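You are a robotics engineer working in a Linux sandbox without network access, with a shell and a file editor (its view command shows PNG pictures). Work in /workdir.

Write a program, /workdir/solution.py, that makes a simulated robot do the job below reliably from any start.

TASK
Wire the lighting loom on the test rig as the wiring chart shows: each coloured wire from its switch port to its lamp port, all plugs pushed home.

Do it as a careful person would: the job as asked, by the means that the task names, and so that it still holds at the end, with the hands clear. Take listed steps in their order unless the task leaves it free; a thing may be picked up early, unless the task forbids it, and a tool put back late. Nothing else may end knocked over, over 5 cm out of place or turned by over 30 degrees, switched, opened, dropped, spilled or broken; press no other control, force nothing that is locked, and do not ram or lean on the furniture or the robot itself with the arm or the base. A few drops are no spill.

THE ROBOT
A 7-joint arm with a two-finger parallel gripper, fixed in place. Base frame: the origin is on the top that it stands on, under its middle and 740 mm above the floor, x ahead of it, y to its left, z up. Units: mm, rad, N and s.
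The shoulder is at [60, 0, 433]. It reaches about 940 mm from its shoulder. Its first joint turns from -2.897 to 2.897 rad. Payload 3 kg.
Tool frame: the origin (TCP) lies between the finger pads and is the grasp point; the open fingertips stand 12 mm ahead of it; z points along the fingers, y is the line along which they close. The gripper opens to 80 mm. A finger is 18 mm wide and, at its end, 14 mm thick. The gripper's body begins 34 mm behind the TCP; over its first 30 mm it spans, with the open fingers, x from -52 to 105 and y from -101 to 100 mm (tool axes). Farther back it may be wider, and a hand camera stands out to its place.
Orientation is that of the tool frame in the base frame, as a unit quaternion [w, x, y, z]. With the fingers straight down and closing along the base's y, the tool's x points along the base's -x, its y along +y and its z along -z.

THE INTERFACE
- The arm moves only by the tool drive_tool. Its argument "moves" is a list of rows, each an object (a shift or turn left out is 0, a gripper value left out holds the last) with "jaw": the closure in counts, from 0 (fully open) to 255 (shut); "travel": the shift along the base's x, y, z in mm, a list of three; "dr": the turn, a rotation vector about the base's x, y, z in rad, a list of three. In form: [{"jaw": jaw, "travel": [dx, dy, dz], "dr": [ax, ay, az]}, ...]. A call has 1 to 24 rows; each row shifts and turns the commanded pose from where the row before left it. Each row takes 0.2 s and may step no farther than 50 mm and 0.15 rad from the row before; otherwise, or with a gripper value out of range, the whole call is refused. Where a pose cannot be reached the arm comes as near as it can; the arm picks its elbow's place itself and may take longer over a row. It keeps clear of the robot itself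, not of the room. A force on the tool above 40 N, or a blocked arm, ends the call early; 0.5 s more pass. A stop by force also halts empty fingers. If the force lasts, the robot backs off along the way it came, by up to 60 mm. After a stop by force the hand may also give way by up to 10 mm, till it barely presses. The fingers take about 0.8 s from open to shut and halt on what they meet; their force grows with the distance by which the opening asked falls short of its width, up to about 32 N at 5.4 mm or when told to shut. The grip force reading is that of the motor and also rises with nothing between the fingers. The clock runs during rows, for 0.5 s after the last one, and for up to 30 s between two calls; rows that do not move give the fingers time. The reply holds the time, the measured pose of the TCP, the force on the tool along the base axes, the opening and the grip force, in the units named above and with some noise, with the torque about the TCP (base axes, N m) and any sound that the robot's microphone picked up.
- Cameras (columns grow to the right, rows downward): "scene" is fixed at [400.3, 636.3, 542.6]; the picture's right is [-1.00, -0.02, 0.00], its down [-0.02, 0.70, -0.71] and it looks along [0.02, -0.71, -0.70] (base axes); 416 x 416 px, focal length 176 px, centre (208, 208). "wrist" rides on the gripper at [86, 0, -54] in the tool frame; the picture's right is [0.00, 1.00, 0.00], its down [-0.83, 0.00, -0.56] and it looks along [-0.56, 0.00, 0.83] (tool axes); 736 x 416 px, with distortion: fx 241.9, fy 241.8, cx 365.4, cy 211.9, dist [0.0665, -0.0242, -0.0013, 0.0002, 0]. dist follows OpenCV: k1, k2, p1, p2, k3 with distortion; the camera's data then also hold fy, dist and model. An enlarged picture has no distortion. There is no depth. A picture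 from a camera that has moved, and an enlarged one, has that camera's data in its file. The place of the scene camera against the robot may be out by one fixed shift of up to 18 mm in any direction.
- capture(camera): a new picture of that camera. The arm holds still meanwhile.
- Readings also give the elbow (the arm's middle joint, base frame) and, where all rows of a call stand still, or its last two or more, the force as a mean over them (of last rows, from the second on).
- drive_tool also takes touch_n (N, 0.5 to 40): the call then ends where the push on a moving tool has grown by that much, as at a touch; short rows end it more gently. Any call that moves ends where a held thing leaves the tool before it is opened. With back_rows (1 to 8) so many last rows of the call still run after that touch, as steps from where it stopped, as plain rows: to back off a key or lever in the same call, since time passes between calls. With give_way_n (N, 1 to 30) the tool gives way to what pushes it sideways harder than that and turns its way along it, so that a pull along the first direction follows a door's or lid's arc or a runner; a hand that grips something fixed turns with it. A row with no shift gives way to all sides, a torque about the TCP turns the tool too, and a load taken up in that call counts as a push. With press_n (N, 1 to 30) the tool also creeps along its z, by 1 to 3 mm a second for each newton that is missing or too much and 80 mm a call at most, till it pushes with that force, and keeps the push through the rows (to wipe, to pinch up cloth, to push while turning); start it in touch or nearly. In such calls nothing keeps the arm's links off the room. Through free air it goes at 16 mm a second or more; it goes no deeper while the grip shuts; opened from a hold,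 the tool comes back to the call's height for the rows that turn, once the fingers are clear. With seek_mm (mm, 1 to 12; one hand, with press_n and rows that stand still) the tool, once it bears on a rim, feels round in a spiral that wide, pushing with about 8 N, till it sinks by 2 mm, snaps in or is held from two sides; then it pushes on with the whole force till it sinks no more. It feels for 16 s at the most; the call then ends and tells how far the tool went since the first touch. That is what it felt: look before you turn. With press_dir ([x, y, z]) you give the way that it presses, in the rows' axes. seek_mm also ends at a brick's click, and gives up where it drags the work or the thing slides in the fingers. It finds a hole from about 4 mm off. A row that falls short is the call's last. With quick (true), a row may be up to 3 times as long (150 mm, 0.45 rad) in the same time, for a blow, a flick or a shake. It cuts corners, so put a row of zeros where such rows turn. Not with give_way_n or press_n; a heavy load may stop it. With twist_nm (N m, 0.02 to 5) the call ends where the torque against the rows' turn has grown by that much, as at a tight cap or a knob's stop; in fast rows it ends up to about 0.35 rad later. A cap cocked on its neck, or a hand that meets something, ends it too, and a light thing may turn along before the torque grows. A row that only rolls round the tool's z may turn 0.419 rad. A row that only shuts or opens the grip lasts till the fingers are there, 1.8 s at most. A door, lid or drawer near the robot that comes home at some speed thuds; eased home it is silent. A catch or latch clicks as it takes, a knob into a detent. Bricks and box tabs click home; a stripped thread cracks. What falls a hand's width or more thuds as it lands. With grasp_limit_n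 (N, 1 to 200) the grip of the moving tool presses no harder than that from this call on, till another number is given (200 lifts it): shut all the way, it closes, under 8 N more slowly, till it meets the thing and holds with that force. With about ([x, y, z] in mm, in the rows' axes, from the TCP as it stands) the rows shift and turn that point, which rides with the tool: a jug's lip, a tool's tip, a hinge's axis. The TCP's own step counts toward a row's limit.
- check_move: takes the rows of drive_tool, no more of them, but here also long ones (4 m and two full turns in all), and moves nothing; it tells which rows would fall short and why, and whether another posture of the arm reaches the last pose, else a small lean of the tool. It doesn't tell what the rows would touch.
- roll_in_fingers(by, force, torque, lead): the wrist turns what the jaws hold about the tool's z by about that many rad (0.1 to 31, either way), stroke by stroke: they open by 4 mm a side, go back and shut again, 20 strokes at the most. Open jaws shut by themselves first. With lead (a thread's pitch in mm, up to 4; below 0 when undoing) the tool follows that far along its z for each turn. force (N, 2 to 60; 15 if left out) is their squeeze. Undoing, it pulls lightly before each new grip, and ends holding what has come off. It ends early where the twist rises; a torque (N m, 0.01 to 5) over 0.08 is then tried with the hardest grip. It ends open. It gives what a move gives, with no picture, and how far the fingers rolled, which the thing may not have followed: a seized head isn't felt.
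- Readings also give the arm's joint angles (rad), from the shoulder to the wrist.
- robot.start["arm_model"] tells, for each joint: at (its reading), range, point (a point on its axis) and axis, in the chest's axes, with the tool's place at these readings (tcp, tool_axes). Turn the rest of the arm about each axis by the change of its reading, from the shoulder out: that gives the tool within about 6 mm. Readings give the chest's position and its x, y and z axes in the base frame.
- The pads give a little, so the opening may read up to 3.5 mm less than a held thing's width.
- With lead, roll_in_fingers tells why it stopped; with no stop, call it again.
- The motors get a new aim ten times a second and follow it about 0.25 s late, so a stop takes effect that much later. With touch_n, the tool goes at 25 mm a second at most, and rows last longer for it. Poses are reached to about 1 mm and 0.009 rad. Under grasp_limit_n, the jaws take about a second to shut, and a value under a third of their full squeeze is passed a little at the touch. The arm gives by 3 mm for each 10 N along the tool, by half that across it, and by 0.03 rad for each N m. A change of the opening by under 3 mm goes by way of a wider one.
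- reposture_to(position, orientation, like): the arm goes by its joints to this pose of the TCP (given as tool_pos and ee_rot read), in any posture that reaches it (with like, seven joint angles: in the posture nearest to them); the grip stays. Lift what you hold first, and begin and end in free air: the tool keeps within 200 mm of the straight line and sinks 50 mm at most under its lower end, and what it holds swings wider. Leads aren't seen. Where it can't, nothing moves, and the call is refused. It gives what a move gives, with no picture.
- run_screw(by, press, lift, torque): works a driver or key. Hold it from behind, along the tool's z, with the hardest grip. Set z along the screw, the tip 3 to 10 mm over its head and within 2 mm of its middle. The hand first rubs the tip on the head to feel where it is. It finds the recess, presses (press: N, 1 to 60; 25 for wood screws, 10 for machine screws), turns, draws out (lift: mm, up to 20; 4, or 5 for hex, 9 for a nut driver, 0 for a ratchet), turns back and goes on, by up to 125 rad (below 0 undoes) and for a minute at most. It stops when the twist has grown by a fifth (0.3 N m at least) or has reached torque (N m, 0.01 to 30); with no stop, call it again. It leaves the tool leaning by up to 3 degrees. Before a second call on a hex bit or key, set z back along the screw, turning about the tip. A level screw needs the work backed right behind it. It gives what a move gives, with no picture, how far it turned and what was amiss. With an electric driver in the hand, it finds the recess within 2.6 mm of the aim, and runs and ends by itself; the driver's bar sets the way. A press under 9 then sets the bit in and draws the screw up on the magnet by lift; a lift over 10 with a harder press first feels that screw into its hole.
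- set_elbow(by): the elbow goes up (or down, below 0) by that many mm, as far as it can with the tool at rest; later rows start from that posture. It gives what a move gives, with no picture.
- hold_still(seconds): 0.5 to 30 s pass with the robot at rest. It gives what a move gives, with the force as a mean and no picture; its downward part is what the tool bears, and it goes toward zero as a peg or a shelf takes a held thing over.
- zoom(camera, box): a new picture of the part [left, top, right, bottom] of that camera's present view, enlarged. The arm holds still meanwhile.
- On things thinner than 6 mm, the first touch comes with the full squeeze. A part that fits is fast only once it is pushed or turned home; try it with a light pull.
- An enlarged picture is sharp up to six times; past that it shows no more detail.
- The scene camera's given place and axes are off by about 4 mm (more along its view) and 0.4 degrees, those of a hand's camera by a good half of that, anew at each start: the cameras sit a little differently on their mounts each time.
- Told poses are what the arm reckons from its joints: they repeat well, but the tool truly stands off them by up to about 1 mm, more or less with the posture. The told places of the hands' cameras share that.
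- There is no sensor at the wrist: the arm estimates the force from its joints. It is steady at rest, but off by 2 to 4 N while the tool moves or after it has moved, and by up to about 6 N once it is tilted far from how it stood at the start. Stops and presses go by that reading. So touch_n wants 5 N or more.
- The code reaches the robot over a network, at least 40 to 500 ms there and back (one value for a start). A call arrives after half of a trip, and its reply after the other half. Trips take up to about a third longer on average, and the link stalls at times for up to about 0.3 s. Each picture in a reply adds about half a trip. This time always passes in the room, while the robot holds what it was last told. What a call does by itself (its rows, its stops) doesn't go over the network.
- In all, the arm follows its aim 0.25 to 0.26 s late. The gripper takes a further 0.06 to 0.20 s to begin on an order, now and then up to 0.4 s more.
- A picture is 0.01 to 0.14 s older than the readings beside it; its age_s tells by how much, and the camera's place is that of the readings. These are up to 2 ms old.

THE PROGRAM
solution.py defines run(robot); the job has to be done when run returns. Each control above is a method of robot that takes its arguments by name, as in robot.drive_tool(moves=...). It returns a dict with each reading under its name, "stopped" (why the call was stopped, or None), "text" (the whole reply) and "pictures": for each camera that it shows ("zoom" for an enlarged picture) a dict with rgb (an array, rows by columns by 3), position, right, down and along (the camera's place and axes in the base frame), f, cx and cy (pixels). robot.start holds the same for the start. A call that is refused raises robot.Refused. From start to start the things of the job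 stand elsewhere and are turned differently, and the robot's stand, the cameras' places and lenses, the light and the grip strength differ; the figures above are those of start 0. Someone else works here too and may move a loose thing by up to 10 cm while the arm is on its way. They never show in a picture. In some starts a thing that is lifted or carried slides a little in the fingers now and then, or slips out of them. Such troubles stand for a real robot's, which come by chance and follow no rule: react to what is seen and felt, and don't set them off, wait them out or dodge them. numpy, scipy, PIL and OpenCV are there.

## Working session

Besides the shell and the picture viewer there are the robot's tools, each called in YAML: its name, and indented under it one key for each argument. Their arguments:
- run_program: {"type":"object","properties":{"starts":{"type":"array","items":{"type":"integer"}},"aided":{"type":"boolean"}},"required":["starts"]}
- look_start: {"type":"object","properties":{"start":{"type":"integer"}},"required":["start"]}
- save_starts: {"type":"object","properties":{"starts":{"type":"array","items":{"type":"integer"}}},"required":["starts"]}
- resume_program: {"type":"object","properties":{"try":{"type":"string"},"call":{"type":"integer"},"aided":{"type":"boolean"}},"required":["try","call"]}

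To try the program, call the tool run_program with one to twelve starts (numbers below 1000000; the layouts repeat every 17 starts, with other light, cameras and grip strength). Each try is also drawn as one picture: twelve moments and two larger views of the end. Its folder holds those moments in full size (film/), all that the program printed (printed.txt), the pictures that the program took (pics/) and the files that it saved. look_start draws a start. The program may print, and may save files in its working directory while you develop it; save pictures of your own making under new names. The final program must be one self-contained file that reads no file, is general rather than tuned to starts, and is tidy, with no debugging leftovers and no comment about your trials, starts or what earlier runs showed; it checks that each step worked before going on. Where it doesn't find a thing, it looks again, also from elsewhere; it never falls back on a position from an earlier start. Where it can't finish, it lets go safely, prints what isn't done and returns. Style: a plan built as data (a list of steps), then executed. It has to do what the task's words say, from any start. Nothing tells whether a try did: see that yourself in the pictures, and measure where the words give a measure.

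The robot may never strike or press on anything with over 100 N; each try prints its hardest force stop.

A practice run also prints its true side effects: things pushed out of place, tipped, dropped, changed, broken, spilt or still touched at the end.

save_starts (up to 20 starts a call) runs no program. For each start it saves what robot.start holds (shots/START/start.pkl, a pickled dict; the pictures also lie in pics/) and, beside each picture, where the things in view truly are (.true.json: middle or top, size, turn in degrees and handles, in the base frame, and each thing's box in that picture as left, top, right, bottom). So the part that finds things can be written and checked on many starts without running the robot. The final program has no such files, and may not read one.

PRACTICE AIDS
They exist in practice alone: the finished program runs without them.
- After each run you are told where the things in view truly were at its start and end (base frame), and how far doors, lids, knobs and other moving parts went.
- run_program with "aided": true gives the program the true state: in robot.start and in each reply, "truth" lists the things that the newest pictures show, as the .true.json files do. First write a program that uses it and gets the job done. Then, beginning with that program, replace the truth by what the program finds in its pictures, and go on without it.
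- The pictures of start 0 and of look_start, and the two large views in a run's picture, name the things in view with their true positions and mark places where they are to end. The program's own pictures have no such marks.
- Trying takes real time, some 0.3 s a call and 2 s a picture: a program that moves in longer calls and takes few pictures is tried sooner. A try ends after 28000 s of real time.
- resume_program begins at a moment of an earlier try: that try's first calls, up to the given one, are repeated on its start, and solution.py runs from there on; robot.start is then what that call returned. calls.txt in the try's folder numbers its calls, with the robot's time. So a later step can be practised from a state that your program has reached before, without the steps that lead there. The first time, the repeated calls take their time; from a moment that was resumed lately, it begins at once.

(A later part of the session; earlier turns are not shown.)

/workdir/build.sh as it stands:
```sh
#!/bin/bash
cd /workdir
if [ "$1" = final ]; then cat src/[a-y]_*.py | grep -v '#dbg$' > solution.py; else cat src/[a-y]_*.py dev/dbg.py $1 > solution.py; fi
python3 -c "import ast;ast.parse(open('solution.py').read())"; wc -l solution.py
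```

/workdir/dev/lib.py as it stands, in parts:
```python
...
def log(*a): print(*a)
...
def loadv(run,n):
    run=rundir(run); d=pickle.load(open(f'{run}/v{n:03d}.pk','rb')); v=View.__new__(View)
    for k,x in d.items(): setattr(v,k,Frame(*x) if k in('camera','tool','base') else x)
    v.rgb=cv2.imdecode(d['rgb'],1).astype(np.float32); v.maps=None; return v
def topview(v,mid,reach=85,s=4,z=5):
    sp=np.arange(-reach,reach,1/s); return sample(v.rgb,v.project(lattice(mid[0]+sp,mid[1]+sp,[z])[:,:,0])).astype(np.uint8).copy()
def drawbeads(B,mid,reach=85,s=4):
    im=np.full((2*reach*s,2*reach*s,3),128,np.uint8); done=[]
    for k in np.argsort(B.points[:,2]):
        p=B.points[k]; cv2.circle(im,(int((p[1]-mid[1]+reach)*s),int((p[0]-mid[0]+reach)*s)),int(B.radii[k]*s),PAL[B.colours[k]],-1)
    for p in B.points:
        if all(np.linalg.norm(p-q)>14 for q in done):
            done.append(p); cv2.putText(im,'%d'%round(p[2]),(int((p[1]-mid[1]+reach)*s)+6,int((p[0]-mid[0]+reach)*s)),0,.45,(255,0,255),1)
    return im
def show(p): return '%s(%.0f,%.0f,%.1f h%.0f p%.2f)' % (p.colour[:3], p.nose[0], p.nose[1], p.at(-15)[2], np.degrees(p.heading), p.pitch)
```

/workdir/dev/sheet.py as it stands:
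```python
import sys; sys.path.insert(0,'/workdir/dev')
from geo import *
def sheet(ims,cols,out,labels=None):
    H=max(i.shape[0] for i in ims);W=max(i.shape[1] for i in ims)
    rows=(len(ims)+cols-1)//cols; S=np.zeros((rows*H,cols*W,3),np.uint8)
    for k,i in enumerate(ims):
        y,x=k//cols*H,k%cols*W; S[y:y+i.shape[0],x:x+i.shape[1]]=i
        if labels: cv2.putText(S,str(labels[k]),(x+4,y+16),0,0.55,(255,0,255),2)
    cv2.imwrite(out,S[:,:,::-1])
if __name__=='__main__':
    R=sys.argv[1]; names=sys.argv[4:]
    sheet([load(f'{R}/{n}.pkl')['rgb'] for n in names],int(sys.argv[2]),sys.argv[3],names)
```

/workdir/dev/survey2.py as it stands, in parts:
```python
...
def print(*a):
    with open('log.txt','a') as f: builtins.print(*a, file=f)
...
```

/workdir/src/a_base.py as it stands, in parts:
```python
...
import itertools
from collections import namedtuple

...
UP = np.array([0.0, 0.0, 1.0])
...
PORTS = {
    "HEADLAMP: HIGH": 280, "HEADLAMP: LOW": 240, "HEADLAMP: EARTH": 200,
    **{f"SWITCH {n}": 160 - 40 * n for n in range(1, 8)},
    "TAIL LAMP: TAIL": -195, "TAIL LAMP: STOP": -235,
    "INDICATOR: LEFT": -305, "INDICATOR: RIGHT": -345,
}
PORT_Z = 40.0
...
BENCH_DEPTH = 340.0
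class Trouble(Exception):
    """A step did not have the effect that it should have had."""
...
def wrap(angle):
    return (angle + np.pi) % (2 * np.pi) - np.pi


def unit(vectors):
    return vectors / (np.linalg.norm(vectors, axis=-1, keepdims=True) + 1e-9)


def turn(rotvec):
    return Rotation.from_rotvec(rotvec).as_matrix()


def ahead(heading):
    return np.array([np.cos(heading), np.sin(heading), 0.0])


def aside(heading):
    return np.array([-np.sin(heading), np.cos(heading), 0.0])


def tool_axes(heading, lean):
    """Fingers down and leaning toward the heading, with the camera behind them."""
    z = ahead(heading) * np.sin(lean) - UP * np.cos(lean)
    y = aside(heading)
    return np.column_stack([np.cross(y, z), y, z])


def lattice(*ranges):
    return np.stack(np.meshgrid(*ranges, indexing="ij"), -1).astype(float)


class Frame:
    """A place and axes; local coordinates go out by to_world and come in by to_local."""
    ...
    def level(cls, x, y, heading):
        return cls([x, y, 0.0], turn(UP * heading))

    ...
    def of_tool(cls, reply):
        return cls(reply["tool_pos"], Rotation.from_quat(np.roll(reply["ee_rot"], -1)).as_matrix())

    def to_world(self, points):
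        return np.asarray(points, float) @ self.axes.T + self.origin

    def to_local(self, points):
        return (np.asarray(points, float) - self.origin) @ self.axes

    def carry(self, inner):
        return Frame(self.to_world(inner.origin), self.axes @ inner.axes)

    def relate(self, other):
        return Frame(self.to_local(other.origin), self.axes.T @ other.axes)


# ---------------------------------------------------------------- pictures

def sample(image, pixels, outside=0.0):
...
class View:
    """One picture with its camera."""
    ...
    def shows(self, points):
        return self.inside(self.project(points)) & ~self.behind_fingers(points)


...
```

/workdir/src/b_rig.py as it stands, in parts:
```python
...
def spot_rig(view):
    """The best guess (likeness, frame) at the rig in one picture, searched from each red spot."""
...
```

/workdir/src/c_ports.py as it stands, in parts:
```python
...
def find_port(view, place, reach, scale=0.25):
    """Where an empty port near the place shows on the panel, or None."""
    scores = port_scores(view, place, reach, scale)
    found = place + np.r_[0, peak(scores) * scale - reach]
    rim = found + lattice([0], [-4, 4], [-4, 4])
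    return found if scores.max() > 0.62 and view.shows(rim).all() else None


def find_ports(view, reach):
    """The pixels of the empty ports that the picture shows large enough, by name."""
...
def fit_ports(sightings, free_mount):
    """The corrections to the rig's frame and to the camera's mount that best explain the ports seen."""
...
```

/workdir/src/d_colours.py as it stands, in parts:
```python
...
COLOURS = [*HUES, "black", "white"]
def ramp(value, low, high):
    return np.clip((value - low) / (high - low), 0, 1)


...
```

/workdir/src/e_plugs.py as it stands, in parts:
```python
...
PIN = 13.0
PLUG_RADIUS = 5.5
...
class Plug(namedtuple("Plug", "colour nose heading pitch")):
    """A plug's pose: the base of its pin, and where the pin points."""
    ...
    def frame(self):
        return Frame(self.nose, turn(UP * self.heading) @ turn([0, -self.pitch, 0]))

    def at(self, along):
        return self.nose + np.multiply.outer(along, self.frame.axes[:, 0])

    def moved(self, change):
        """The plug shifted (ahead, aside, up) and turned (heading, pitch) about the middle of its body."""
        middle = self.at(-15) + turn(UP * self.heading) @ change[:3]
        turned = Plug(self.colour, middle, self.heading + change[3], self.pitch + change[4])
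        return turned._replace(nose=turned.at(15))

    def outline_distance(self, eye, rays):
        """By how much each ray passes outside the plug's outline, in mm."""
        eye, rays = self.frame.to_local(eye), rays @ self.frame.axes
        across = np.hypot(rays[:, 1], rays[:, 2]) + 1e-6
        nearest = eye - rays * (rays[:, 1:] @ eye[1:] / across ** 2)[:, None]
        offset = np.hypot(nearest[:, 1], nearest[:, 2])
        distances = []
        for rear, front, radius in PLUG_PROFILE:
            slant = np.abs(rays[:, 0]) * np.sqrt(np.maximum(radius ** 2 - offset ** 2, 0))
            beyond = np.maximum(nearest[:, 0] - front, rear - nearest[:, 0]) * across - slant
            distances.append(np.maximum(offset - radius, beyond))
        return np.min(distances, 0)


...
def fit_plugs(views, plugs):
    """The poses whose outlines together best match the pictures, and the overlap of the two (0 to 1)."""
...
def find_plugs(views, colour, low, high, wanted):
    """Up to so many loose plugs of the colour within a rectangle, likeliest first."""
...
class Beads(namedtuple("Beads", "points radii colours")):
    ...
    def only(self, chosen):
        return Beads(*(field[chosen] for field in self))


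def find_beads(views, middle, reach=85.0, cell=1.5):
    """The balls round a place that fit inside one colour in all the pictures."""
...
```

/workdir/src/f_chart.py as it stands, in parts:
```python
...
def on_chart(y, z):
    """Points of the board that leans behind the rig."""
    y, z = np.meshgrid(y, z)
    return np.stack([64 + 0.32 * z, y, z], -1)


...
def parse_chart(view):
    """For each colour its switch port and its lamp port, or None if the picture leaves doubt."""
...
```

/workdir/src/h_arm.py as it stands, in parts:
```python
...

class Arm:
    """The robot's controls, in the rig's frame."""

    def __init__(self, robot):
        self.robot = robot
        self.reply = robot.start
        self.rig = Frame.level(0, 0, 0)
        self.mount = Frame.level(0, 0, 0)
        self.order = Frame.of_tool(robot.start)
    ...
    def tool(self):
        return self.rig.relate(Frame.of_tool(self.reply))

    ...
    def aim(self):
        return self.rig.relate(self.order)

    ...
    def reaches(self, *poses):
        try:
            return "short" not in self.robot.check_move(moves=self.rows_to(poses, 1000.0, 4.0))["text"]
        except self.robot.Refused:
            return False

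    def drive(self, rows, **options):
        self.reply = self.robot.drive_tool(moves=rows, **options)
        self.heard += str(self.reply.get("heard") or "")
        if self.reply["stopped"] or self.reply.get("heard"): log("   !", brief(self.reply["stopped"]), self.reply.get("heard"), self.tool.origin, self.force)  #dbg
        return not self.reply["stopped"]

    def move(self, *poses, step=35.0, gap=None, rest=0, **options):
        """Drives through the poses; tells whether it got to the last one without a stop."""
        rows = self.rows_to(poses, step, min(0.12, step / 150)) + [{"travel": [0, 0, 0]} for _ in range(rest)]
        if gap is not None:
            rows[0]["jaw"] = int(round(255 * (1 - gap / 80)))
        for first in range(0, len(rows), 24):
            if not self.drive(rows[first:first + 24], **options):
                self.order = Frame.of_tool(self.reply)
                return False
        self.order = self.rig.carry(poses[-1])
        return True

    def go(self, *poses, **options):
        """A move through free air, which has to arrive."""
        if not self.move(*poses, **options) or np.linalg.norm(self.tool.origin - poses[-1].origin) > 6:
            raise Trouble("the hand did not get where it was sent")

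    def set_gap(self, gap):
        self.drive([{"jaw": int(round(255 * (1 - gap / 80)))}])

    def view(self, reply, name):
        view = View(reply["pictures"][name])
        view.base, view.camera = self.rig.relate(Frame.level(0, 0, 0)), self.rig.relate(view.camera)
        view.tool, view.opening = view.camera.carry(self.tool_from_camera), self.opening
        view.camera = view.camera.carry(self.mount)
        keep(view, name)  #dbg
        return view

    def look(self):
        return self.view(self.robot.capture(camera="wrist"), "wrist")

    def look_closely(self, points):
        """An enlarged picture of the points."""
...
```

```bash
cd /workdir && cat > src/g_grips.py <<'EOF'
# ---------------------------------------------------------------- choosing a grip

LEAN = 0.3                  # keeps the gripper's body off the lamps when the plug is home
HEADINGS = (-0.75, 2.4)     # the headings to which the wrist turns without a change of posture
FINGER = 14.0               # a finger's thickness
HOVER = 13.5                # a wire above this height can be brushed aside

# The hand's corners in the tool's frame: its body, the camera and what stands opposite, the fingertips.
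HAND = np.vstack([corners.reshape(-1, 3) for corners in (
    lattice([-18, 18], [-100, 100], [-34]), lattice([-27, 27], [-100, 100], [-60]),
    lattice([-52, 105], [-45, 45], [-56]), lattice([-9, 9], [-27, 27], [12]))])

Grip = namedtuple("Grip", "kind cost pose heading skew lean gap entry")


def tip_drop(lean):
    """How far the fingertips reach below the TCP."""
    return 12 * np.cos(lean) + 9 * abs(np.sin(lean))


class Surroundings:
    """A loose plug with the wires round it and the plugs that are already in their ports."""

    def __init__(self, plug, beads, filled):
        self.plug, self.beads = plug, beads
        self.rigid = lattice(np.arange(-46, 0, 8), [PORTS[port] for port in filled], [PORT_Z]).reshape(-1, 3)
        along, across, above = plug.frame.to_local(beads.points).T
        self.own = beads.colours == plug.colour
        body = self.own & (along > -48) & (along < 6) & (np.abs(across) < 5) & (np.abs(above) < 10)
        pin = np.isin(beads.colours, ["black", "white"]) & (np.abs(along - 7) < 9) & (np.abs(across) < 3) & (above < 6)
        self.itself = body | pin
        self.trailing = self.own & (along < 0) & (np.abs(across) < 5 - 0.08 * along)

    def hand_fits(self, places, axes, gap):
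        """At which of the places the hand keeps off the rig and the plugs in it."""
        x, y, z = np.moveaxis((self.rigid - places[..., None, :]) @ axes, -1, 0)
        body = (np.abs(x) < 27) & (np.abs(y) < 107) & (z < -27.5)
        fingers = (np.abs(x) < 15) & (np.abs(y) < gap / 2 + FINGER + 2 - 0.5 * z)
        return ~(body | fingers).any(-1) & (places[..., 0] + (HAND @ axes[0]).max() < -4)

    def way_in(self, wires, place, heading, lean):
        """The nearest offset at which shut fingers pass between the hovering wires, and its cost."""
        span = np.arange(-48, 49, 4)
        offsets = lattice(span, span, [0]).reshape(-1, 3)
        overlap = finger_overlap(wires, place + offsets, heading, lean, FINGER).max(1, initial=-9)
        costs = 0.06 * np.linalg.norm(offsets, axis=1) + 20 * ramp(overlap, -4, 1)
        costs[~self.hand_fits(place + offsets, tool_axes(heading, lean), 0)] = np.inf
        return offsets[costs.argmin()], costs.min()

    def grip(self, kind, cost, target, heading, skew, lean, gap, others):
        """The grip, with the cost of whatever is in the fingers' way added; None where the hand does not fit."""
        place = np.r_[target[:2], max(tip_drop(lean) + 1.2, target[2] + 7.5)]
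        if not HEADINGS[0] <= heading <= HEADINGS[1] or not self.hand_fits(place, tool_axes(heading, lean), gap):
            return None
        near = others & (np.linalg.norm(self.beads.points - place, axis=1) < 85)
        low, high = (self.beads.only(near & ((self.beads.points[:, 2] > HOVER) == side)) for side in (False, True))
        along, across, _ = ((low.points - place) @ turn(UP * heading)).T
        tips = place[2] - tip_drop(lean) + np.clip(along + 6, 0, 18) * np.sin(lean)
        rise = np.maximum(low.points[:, 2] + low.radii - tips, 0)
        between = (np.abs(across) < gap / 2 - 1) & (rise > 0)
        hindrance = np.where(rise > 5, 25, rise * (0.6 + 4 * abs(lean)) + 4 * between)
        cost += (hindrance * ramp(finger_overlap(low, place, heading, lean, gap / 2 + FINGER), -2, 1)).max(initial=0)
        entry = None
        if (finger_overlap(high, place, heading, lean, gap / 2 + FINGER) > -4).any():
            entry, detour = self.way_in(high.only(slice(None, None, 2)), place, heading, lean)
            cost += 0.5 + detour
        return Grip(kind, cost, Frame(place, tool_axes(heading, lean)), heading, skew, lean, gap, entry)

    def plug_grips(self):
        """Grips on the plug's body: leaning, to take it to its port, or upright, to shift it first."""
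        plug = self.plug
        leaning = np.clip(LEAN + plug.pitch, 0.0, 0.36)
        kinds = [("leaning", 0, 0, leaning), ("upright", 3, 0, 0.0), ("upright", 4, np.pi, 0.0)]
        skews = (0, 0.15, -0.15, 0.3, -0.3, 0.45, -0.45)
        for (kind, cost, flip, lean), along, skew in itertools.product(kinds, (-21, -16, -10), skews):
            heading = wrap(plug.heading + skew + flip)
            for slack, shift in ((9, 0), (5, 0), (9, 2), (9, -2)):
                extra = 0.2 * (along + 21) + 5 * abs(skew) + 0.3 * (slack < 9) + 0.2 * abs(shift)
                yield self.grip(kind, cost + extra, plug.at(along) + shift * aside(heading), heading, skew, lean,
                                2 * PLUG_RADIUS + slack + 24 * abs(skew), ~self.itself)

    def wire_grips(self):
        """Grips on the wire behind the plug, to draw the plug out of a crowd."""
        points, wire = self.beads.points, self.own & (self.beads.radii < 3)
        point, course = self.plug.at(-40), -self.plug.frame.axes[:, 0]
        for length in range(8, 72, 8):
            near = wire & (np.linalg.norm(points - point - 8 * course, axis=1) < 5)
            step = points[near].mean(0) - point if near.any() else 8 * course
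            point, course = point + step, unit(course + unit(step))
            itself = wire & (np.linalg.norm(np.cross(points - point, course), axis=1) < 5)
            if near.any() and length > 8:
                for flip in (np.pi, 0):
                    heading = wrap(np.arctan2(course[1], course[0]) + flip)
                    yield self.grip("wire", 7 + 0.03 * length, point, heading, 0, 0.0, 12, ~itself)

    def grips(self):
        return [grip for grip in (*self.plug_grips(), *self.wire_grips()) if grip is not None]

    def free_place(self, grip, held):
        """A pose of the hand that lays the held plug, turned toward the rig, where there is room beside it."""
        axes = tool_axes(np.clip(grip.heading - wrap(self.plug.heading + grip.skew), HEADINGS[0], 3.0), grip.lean)
        span = np.arange(-56, 57, 4)
        start = self.plug.at(-15)
        middles = np.clip(start + lattice(span, span, [0]).reshape(-1, 3), [-260, -300, 0], [-52, 360, 0])
        middles[:, 2] = PLUG_RADIUS + 2
        places = middles - axes @ held.to_world([-15, 0, 0])
        places[:, 2] = np.maximum(places[:, 2], tip_drop(grip.lean) + 3)
        others = self.beads.only(~self.itself & ~self.trailing).only(slice(None, None, 2))
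        offset = np.abs(others.points - middles[:, None])
        overlap = others.radii + np.minimum(34 - offset[..., 0], 30 - offset[..., 1])
        costs = (overlap * np.where(others.points[:, 2] < HOVER + 5, 1.0, 0.4)).max(1, initial=0)
        costs += 0.05 * np.linalg.norm(middles - start, axis=1) + 99 * ~self.hand_fits(places, axes, 20)
        return Frame(places[costs.argmin()], axes) if costs.min() < 99 else shifted(grip.pose, [-50, 0, 3])


def finger_overlap(beads, places, heading, lean, half_width):
    """By how much each bead reaches into the space that the fingers pass on their way down."""
    offset = beads.points - places[..., None, :]
    along, across = offset @ ahead(heading), np.abs(offset @ aside(heading))
    front, rear = 9.5 + 10 * np.sin(lean), 9.5 + offset[..., 2] * np.tan(lean)
    return beads.radii + np.minimum(np.minimum(front - along, rear + along), half_width - across)


EOF
python3 - <<'EOF'
p='/workdir/src/a_base.py'; s=open(p).read()
s=s.replace('''# ---------------------------------------------------------------- pictures
''','''def hand_pose(x, y, z, heading=0.0, lean=0.0):
    return Frame([x, y, z], tool_axes(heading, lean))


def at_height(pose, z):
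    return Frame([*pose.origin[:2], z], pose.axes)


def shifted(pose, shift):
    return Frame(pose.origin + shift, pose.axes)


def port_place(port):
    return np.array([0.0, PORTS[port], PORT_Z])


# ---------------------------------------------------------------- pictures
''').replace('''        return Frame(self.to_local(other.origin), self.axes.T @ other.axes)
''','''        return Frame(self.to_local(other.origin), self.axes.T @ other.axes)

    def inverse(self):
        return self.relate(Frame.level(0, 0, 0))
''')
open(p,'w').write(s)
p='/workdir/src/h_arm.py'; s=open(p).read()
s=s.replace("self.rig.relate(Frame.level(0, 0, 0))","self.rig.inverse()")
s=s.replace('''        self.order = self.rig.carry(poses[-1])
        return True
''','''        self.order = self.rig.carry(poses[-1])
        if rest > 1:
            self.order = Frame.of_tool(self.reply)
        return True
''')
s=s.replace('''    def set_gap(self''','''    def feel_for_hole(self):
        self.drive([{"travel": [0, 0, 0]}] * 3, press_n=18, seek_mm=6, press_dir=self.rig.axes[:, 0].tolist())
        self.order = Frame.of_tool(self.reply)

    def set_gap(self''')
s=s.replace('''        self.drive([{"jaw": int(round(255 * (1 - gap / 80)))}])
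''','''        for _ in range(2):
            if self.drive([{"jaw": jaw_counts(gap)}]):
                return
            self.order = Frame.of_tool(self.reply)
''').replace('int(round(255 * (1 - gap / 80)))','jaw_counts(gap)').replace('class Arm:','''def jaw_counts(gap):
    return int(np.clip(round(255 * (1 - gap / 80)), 0, 255))


class Arm:''')
open(p,'w').write(s)
EOF
cat > src/j_work.py <<'EOF'
# ---------------------------------------------------------------- the steps

TRAVEL_Z = 80.0             # with the TCP this high the fingertips pass over the plugged wires
BENCH = (-BENCH_DEPTH, -520), (0, 520)
HELD_VIEW = lattice([-22, 30], [-42, 42], [10])


class Fitter:
    """Does the steps, and keeps what is known of the chart, the loose plugs and the filled ports."""

    def __init__(self, robot):
        self.arm = Arm(robot)
        self.chart = {}
        self.loose = {colour: [] for colour in COLOURS}
        self.filled = set()
        self.tried = Counter()
        self.held = None

    def open_ports(self, colour):
        return [port for port in self.chart[colour] if port not in self.filled]

    def rise(self):
        if self.arm.aim.origin[2] < TRAVEL_Z - 3:
            self.arm.move(at_height(self.arm.aim, TRAVEL_Z), step=15)

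    def look_from(self, pose):
        self.rise()
        self.arm.move(pose, gap=80, rest=2)
        return self.arm.look()

    # Getting ready

    def overviews(self):
        """Pictures that may show the rig: those at hand, then new ones from high up round the robot."""
        arm = self.arm
        yield View(arm.robot.start["pictures"]["scene"])
        yield arm.view(arm.robot.start, "wrist")
        x, y, _ = arm.tool.origin
        for bearing in (*np.arange(np.arctan2(y, x), -1.9, -0.5), *np.arange(-1.5, 1.9, 0.5)):
            yield self.look_from(hand_pose(*450 * ahead(bearing)[:2], 430, bearing - 0.8))
            yield View(arm.robot.capture(camera="scene")["pictures"]["scene"])

    def find_rig(self):
        arm = self.arm
        arm.rig = Frame.level(0, 0, 0)
        arm.move(at_height(arm.aim, 430))
        for view in self.overviews():
            likeness, guess = spot_rig(view)
            if likeness > 0.65:
                arm.rig = guess
                arm.move(hand_pose(-200, -70, 430))
                likeness, correction = spot_rig(self.look_from(hand_pose(-200, -70, 300, lean=0.15)))
                log("rig", likeness)  #dbg
                if likeness > 0.7:
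                    arm.rig = arm.rig.carry(correction)
                    return
                arm.rig = Frame.level(0, 0, 0)
                arm.move(at_height(arm.aim, 430))
        raise Trouble("the rig was not found")

    def measure_rig(self):
        """Finds the rig's exact place and the camera's on the hand, from the ports seen at many angles."""
        arm = self.arm
        first = [hand_pose(-130, 0, 130, lean=0.35)]
        second = [hand_pose(-70, 0, 110, lean=0.55), hand_pose(-110, -230, 130, lean=0.25),
                  hand_pose(-100, -60, 120, 0.6, 0.35), hand_pose(-45, 0, 120, lean=-0.05),
                  hand_pose(-100, 60, 120, -0.6, 0.35), hand_pose(-110, 220, 120, lean=0.35)]
        for poses, reach, tolerance in ((first, 16, 1.5), (second, 8, 0.5)):
            views = [self.look_from(pose) for pose in poses]
            sightings = [(view, pixels) for view in views if len(pixels := find_ports(view, reach)) > 3]
            if len(sightings) <= len(poses) / 2:
                raise Trouble("too few ports were seen")
            correction, mount, error = fit_ports(sightings, free_mount=len(poses) > 1)
            log("calib", correction.origin, mount.origin, error, [len(s[1]) for s in sightings])  #dbg
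            if error > tolerance:
                raise Trouble("the ports do not lie as expected")
            arm.rig, arm.mount = arm.rig.carry(correction), arm.mount.carry(mount)

    def locate_rig(self):
        self.find_rig()
        self.measure_rig()

    def read_chart(self):
        for y, z, lean in ((-80, 350, 0.45), (-100, 330, 0.6), (-60, 330, 0.6), (-95, 360, 0.4)):
            self.arm.move(hand_pose(-210, y, z, lean=lean), gap=80, rest=2)
            self.chart = parse_chart(self.arm.look_closely(on_chart([110, -260], [90, 335]))) or {}
            if self.chart:
                return
        raise Trouble("the chart could not be read")

    def survey(self, *colours):
        """Looks over the bench for the loose plugs, and again from elsewhere if some are missing."""
        routes = [((-120, -240), (-170, -110), (-120, 20), (-170, 150), (-120, 280)),
                  ((-40, 360), (-230, 240), (-40, 110), (-230, -20), (-40, -150), (-60, -290))]
        missing = list(colours or COLOURS)
        for route in routes:
            views = [self.look_from(hand_pose(x, y, 190, lean=-0.25)) for x, y in route]
            for colour in list(missing):
                found = find_plugs(views, colour, *BENCH, len(self.open_ports(colour)))
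                log("survey", *map(show, found))  #dbg
                if found or route is routes[0]:
                    self.loose[colour] = found
                if len(found) == len(self.open_ports(colour)):
                    missing.remove(colour)
            if not missing:
                return

    # Fetching a plug

    def plug_for(self, colour, port):
        """Of a wire's loose plugs, the one on the port's side."""
        if not self.loose[colour]:
            self.survey(colour)
        if not self.loose[colour]:
            raise Trouble(f"no loose {colour} plug was found")
        side = 2 * PORTS[port] - sum(PORTS[end] for end in self.chart[colour])
        return max(self.loose[colour], key=lambda plug: side * plug.nose[1])

    def inspect(self, colour, port):
        """Looks at the plug for the port from three sides, and at all that lies round it."""
        for _ in range(4):
            middle = self.plug_for(colour, port).at(-15)
            x, y = min(middle[0] + 45, -32), max(middle[1], -235)
            views = [self.look_from(hand_pose(x + dx, y + dy, 105, lean=-0.15))
                     for dx, dy in ((0, 60), (-65, 0), (0, -60))]
            self.loose[colour] = find_plugs(views, colour, middle - 130, middle + 130, len(self.open_ports(colour)))
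            log("inspect", *map(show, self.loose[colour]))  #dbg
            if self.loose[colour] and np.linalg.norm(self.plug_for(colour, port).at(-15) - middle) < 40:
                plug = self.plug_for(colour, port)
                return Surroundings(plug.settled(), find_beads(views, plug.at(-25)), self.filled)
        raise Trouble(f"the {colour} plug could not be seen from close by")

    def choose_grip(self, around, port):
        """The cheapest grip in reach; kinds that were tried for this port already count as dearer."""
        refused = set()
        for grip in sorted(around.grips(), key=lambda grip: grip.cost + 2 * self.tried[port, grip.kind]):
            alike = (grip.kind, round(grip.heading, 1), *np.round(grip.pose.origin[:2] / 20))
            if alike not in refused and self.arm.reaches(at_height(grip.pose, TRAVEL_Z), grip.pose):
                self.tried[port, grip.kind] += 1
                log("grip", grip.kind, "cost %.1f" % grip.cost, around.plug.frame.to_local(grip.pose.origin), "skew %.2f lean %.2f" % (grip.skew, grip.lean), grip.gap, grip.entry, "refused", len(refused))  #dbg
                return grip
            refused.add(alike)
        raise Trouble(f"the {around.plug.colour} plug is out of reach")

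    def take(self, plug, grip):
        """Grips and lifts a little; tells whether the plug is held well enough to be pushed home."""
        arm = self.arm
        over = at_height(grip.pose, max(plug.at(-15)[2] + 7 + tip_drop(grip.lean), grip.pose.origin[2] + 6))
        entry = over if grip.entry is None else shifted(over, grip.entry)
        arm.go(at_height(entry, TRAVEL_Z), gap=grip.gap if grip.entry is None else 1, rest=2)
        (seen,), overlap = fit_plugs([arm.look()], [plug])
        if overlap < 0.6 or abs(plug.frame.to_local(seen.at(-15))[1]) > 1.5: log("  recheck", overlap, plug.frame.to_local(seen.nose))  #dbg
        if overlap < 0.3 or abs(plug.frame.to_local(seen.at(-15))[1]) > 5:
            raise Trouble(f"the {plug.colour} plug has moved")
        arm.go(entry, step=10)
        if grip.entry is not None:
            arm.go(over, step=6)
            arm.set_gap(grip.gap)
        arm.move(grip.pose, step=2.5, touch_n=10)
        arm.set_gap(0.4 if grip.kind == "wire" else 0)
        log("  shut", arm.opening, arm.tool.origin - grip.pose.origin, arm.force)  #dbg
        if arm.opening < 1:
            raise Trouble(f"the fingers missed the {plug.colour} plug")
        along = plug.frame.to_local(arm.tool.origin)[0]
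        squared = plug._replace(nose=plug.at(along), heading=plug.heading + grip.skew)
        self.held = arm.tool.relate(squared._replace(nose=squared.at(-along)).frame)
        if grip.kind != "wire":
            self.held.origin[1] = 0
        deep = arm.tool.origin[2] < grip.pose.origin[2] + 3
        arm.go(shifted(over, 3 * UP), shifted(entry, 3 * UP), step=8)
        return grip.kind == "leaning" and deep and 9.3 < arm.opening < 11.2

    def lay_down(self, pose):
        arm = self.arm
        arm.move(at_height(pose, max(arm.aim.origin[2], pose.origin[2] + 16)), shifted(pose, 16 * UP), step=10)
        arm.move(pose, step=2.5, touch_n=7)
        arm.set_gap(arm.opening + 8)
        self.held = None
        self.rise()

    def fetch(self, colour, port):
        """Gets the plug into the fingers, first moving it to a free place if it lies in a crowd."""
        for _ in range(4):
            around = self.inspect(colour, port)
            grip = self.choose_grip(around, port)
            ready = self.take(around.plug, grip)
            self.loose[colour] = [plug for plug in self.loose[colour]
                                  if np.linalg.norm((plug.nose - around.plug.nose)[:2]) > 1]
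            if ready:
                return
            pose = around.free_place(grip, self.held)
            self.loose[colour].append(Plug(colour, pose.carry(self.held).origin, 0.0, 0.0))
            log("  RELOCATE", show(self.loose[colour][-1]))  #dbg
            self.lay_down(pose)
        raise Trouble(f"no good grip was had on the {colour} plug")

    # Plugging it in

    def home_pose(self, port, held):
        """The hand's pose with the plug home, rolled away from the robot's stand where that is in the way."""
        for roll in (0, -0.15, -0.3, -0.45):
            home = Frame(port_place(port), turn([roll, 0, 0])).carry(held.inverse())
            front = shifted(home, [-42, 0, 0])
            if self.arm.reaches(at_height(front, TRAVEL_Z), shifted(front, [0, -4, -3]), shifted(home, [6, -4, 0])):
                if roll: log("  roll", roll)  #dbg
                return home
        raise Trouble(f"{port} is out of reach")

    def push(self, home):
        """Pushes the plug in, feeling for the hole if the pin meets its rim; tells whether it snapped home."""
        arm = self.arm
        arm.heard = ""
        arm.move(shifted(home, [5.5, 0, 0]), step=2, touch_n=22)
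        if "snap" not in arm.heard and arm.tool.origin[0] < home.origin[0] - 7:
            arm.move(shifted(arm.tool, [-2, 0, 0]), step=3)
            arm.feel_for_hole()
        log("  pushed", arm.heard, arm.tool.origin - home.origin, arm.force, arm.opening)  #dbg
        if "snap" not in arm.heard and (arm.tool.origin[0] < home.origin[0] - 7 or arm.opening < 8):
            raise Trouble("the pin did not enter the port")
        arm.move(shifted(arm.tool, [0.5, 0, 0]))
        arm.set_gap(19)
        self.held = None
        arm.move(at_height(shifted(arm.aim, [-8, 0, 0]), TRAVEL_Z), step=12)
        return arm.heard.endswith("snap")

    def press_home(self, port, short=0.0):
        """Grips a plug that stands in its port anew, and pushes it."""
        arm = self.arm
        self.rise()
        home = self.home_pose(port, hand_pose(-22, 0, 8, lean=0.35).inverse())
        start = shifted(home, [-short, 0, 0])
        arm.go(at_height(shifted(start, [-8, 0, 0]), TRAVEL_Z), gap=20, rest=2)
        arm.go(start, step=5, touch_n=12)
        arm.set_gap(0)
        if arm.opening < 8:
            raise Trouble(f"there is no plug in {port}")
        self.push(home)

    def connect(self, colour, port):
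        arm = self.arm
        log("=====", colour, port, arm.reply["t"], np.array(arm.reply["joint angles"]))  #dbg
        self.fetch(colour, port)
        self.rise()
        home = self.home_pose(port, self.held)
        front = shifted(home, [-42, 0, -2])
        arm.go(at_height(front, TRAVEL_Z), step=18)
        arm.go(front, step=10, rest=2)
        if not 9 < arm.opening < 11.5:
            raise Trouble(f"the {colour} plug has slipped")
        seen = find_port(arm.look_closely(arm.tool.to_world(HELD_VIEW)), port_place(port), 3)
        if seen is not None:
            home = shifted(home, seen - port_place(port))
        log("  port", None if seen is None else seen - port_place(port))  #dbg
        arm.go(shifted(home, [-PIN - 7, 0, 0]), step=8, rest=1)
        if not self.push(home):
            self.press_home(port, 2.0)
        self.filled.add(port)

    # Finishing

    def check_ports(self):
        """Looks at all the ports, forgets those that are empty and presses on plugs that stand out."""
        stations = np.arange(-290, 320, 100)
        views = [self.look_from(hand_pose(-35, y, 130, lean=-0.25)) for y in stations]
        doubtful = []
        for colour, ports in self.chart.items():
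            for port in self.filled.intersection(ports):
                nearest = [views[k] for k in np.argsort(np.abs(stations - PORTS[port]))[:2]]
                (plug,), overlap = fit_plugs(nearest, [Plug(colour, port_place(port), 0.0, 0.0)])
                log("check", port, overlap, plug.at(-28) - port_place(port) + [28, 0, 0])  #dbg
                if overlap < 0.5 or plug.at(-28)[0] < -30.5:
                    doubtful.append((port, np.clip(-28 - plug.at(-28)[0], 0, PIN)))
        for port, short in doubtful:
            try:
                self.press_home(port, short)
            except Trouble:
                self.filled.remove(port)
                self.let_go()

    def let_go(self):
        """Lays down whatever is held, and lifts the hand clear."""
        arm = self.arm
        if self.held is not None and arm.opening > 1:
            x, y, _ = arm.tool.origin
            arm.move(shifted(arm.aim, [min(-75 - x, 0), 0, 0]), step=8)
            self.lay_down(hand_pose(min(x, -75), max(y, -300), 18, lean=0.25))
        self.held = None
        if arm.opening < 12:
            arm.set_gap(arm.opening + 8)
        self.rise()

    def park(self):
        self.let_go()
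        self.arm.go(hand_pose(-180, -40, 260), gap=80)


EOF
cat > src/k_plan.py <<'EOF'
# ---------------------------------------------------------------- the plan

Step = namedtuple("Step", "title action arguments tries")

PREPARATION = [
    Step("locate the rig", Fitter.locate_rig, (), 3),
    Step("read the chart", Fitter.read_chart, (), 2),
    Step("find the plugs", Fitter.survey, (), 1),
]
CHECK = Step("check the ports", Fitter.check_ports, (), 1)
PARK = Step("take the hand clear", Fitter.park, (), 2)
ROUNDS = 3


def hindrance(fitter, first, second):
    """How much the first wire, once moved and plugged in, is in the way of the second one's plugs."""
    ports = np.array([PORTS[port] for port in fitter.chart[first]])
    swept = [*ports, *(plug.at(along)[1] for plug in fitter.loose[first] for along in (0, -220))]
    total = 0.0
    for x, y, _ in (plug.at(-15) for plug in fitter.loose[second]):
        beneath = 1 - ramp(np.abs(ports - y).min(), 25, 45)
        total += beneath * (0.7 + 2.5 * ramp(x, -80, -50))
        total += 2.5 * ramp(-x, 100, 150) * (min(swept) - 40 < y < max(swept) + 40)
    return total


def wiring_plan(fitter):
    """A step for each open port: the wires in the order of least hindrance, each one's nearer port first."""
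    colours = [colour for colour in fitter.chart if fitter.open_ports(colour)]
    costs = {pair: hindrance(fitter, *pair) for pair in itertools.permutations(colours, 2)}
    order = min(itertools.permutations(colours), key=lambda order: sum(map(costs.get, itertools.combinations(order, 2))))
    plan = []
    for colour in order:
        ports = sorted(fitter.open_ports(colour),
                       key=lambda port: sum(abs(PORTS[port] - plug.nose[1]) for plug in fitter.loose[colour]))
        plan += [Step(f"plug the {colour} wire into {port}", Fitter.connect, (colour, port), 4) for port in ports]
    return plan + [CHECK]


def execute(fitter, step):
    """Tries a step as often as it allows; tells whether it worked."""
    for _ in range(step.tries):
        try:
            step.action(fitter, *step.arguments)
            return True
        except (Trouble, fitter.arm.robot.Refused) as trouble:
            log("TROUBLE", step.title, trouble)  #dbg
            print(f"Could not {step.title}: {trouble}.")
            fitter.let_go()
        if fitter.arm.reply["t"] > 1100: return False  #dbg
    return False


def run(robot):
    fitter = Fitter(robot)
    if not all(execute(fitter, step) for step in PREPARATION):
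        print("Not done: no wire is plugged in.")
        return
    for _ in range(ROUNDS):
        for step in wiring_plan(fitter):
            if fitter.arm.reply["t"] > 1100: break  #dbg
            execute(fitter, step)
        if len(fitter.filled) == len(PORTS):
            break
    execute(fitter, PARK)
    undone = [f"{colour} to {port}" for colour in fitter.chart for port in fitter.open_ports(colour)]
    print(f"Not done: {', '.join(undone)}." if undone else "All seven wires are plugged in as the chart shows.")
EOF
python3 - <<'EOF'
p='/workdir/src/e_plugs.py'; s=open(p).read()
s=s.replace('''    def outline_distance(self''','''    def settled(self):
        """The plug set flat on the bench if it was seen nearly so."""
        flat = abs(self.pitch) < 0.09 and self.at(-15)[2] < PLUG_RADIUS + 3
        return self._replace(nose=np.r_[self.nose[:2], PLUG_RADIUS], pitch=0.0) if flat else self

    def outline_distance(self''').replace("self.heading + change[3],","wrap(self.heading + change[3]),")
open(p,'w').write(s)
EOF
sed -i 's/^from collections import namedtuple/from collections import Counter, namedtuple/' src/a_base.py; ./build.sh
cat > dev/t14.py <<'EOF'
from lib import *
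ims=[]
for run,n,c in [('10:7',215,'black'),('10:7',200,'green'),('10:0',17,'yellow')]:
    V=[loadv(run,k) for k in (n-2,n-1,n)]; m=V[1].tool.origin+[20,0,0]
    t=time.time(); P=find_plugs(V,c,m-130,m+130,2); print(*map(show,P),time.time()-t); p=P[0]; m=p.at(-25)
    t=time.time(); B=find_beads(V,m); print(time.time()-t,len(B.points))
    ims+=[topview(V[1],m,s=3),drawbeads(B,m,s=3)]
    t=time.time(); S=Surroundings(p.settled(),B,{'SWITCH 3'}); G=sorted(S.grips(),key=lambda g:g.cost); print(time.time()-t)
    for g in G[:2]: print('  ',g.kind,round(g.cost,1),p.frame.to_local(g.pose.origin),g[3:],S.free_place(g,g.pose.relate(p.frame)).origin)
    Surroundings(p.settled(),B,set()).grips()
sheet(ims,4,'/workdir/pics/s.png')
EOF
cd dev; python3 t14.py
```

```text
1255 solution.py
bla(-144,-36,5.4 h39 p-0.00) bla(-223,80,4.2 h52 p-0.02) 0.783458948135376
1.1376028060913086 636
0.11913561820983887
   leaning 26.2 [-21.01  -0.     9.93] (np.float64(0.6792852787495463), 0, np.float64(0.3), 20.0, array([-8., -8.,  0.])) [-177.37  -13.07   17.44]
   leaning 26.5 [-21.01  -0.     9.93] (np.float64(0.6792852787495463), 0, np.float64(0.3), 16.0, array([-8., -8.,  0.])) [-177.37  -13.07   17.44]
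gre(-67,-82,6.1 h18 p-0.01) gre(-72,-61,5.7 h-10 p0.01) 0.7800638675689697
1.1267220973968506 868
0.09946274757385254
   leaning 26.2 [-21.07   0.     9.15] (np.float64(0.31540352562819507), 0, np.float64(0.3), 20.0, array([ 8., -8.,  0.])) [ -59.39 -110.83   17.12]
   leaning 26.4 [-21.07  -2.     9.15] (np.float64(0.31540352562819507), 0, np.float64(0.3), 20.0, array([ 0., -8.,  0.])) [ -59.39 -112.83   17.12]
yel(-59,-47,5.8 h-2 p0.01) yel(-58,-5,5.8 h-2 p0.02) 0.6494808197021484
0.6988301277160645 673
0.05057573318481445
   leaning 0.0 [-20.89  -0.     9.64] (np.float64(-0.03419946338265367), 0, np.float64(0.3), 20.0, None) [-80.34 -42.58  17.12]
   leaning 0.3 [-20.89  -0.     9.64] (np.float64(-0.03419946338265367), 0, np.float64(0.3), 16.0, None) [-80.34 -42.58  17.12]
```

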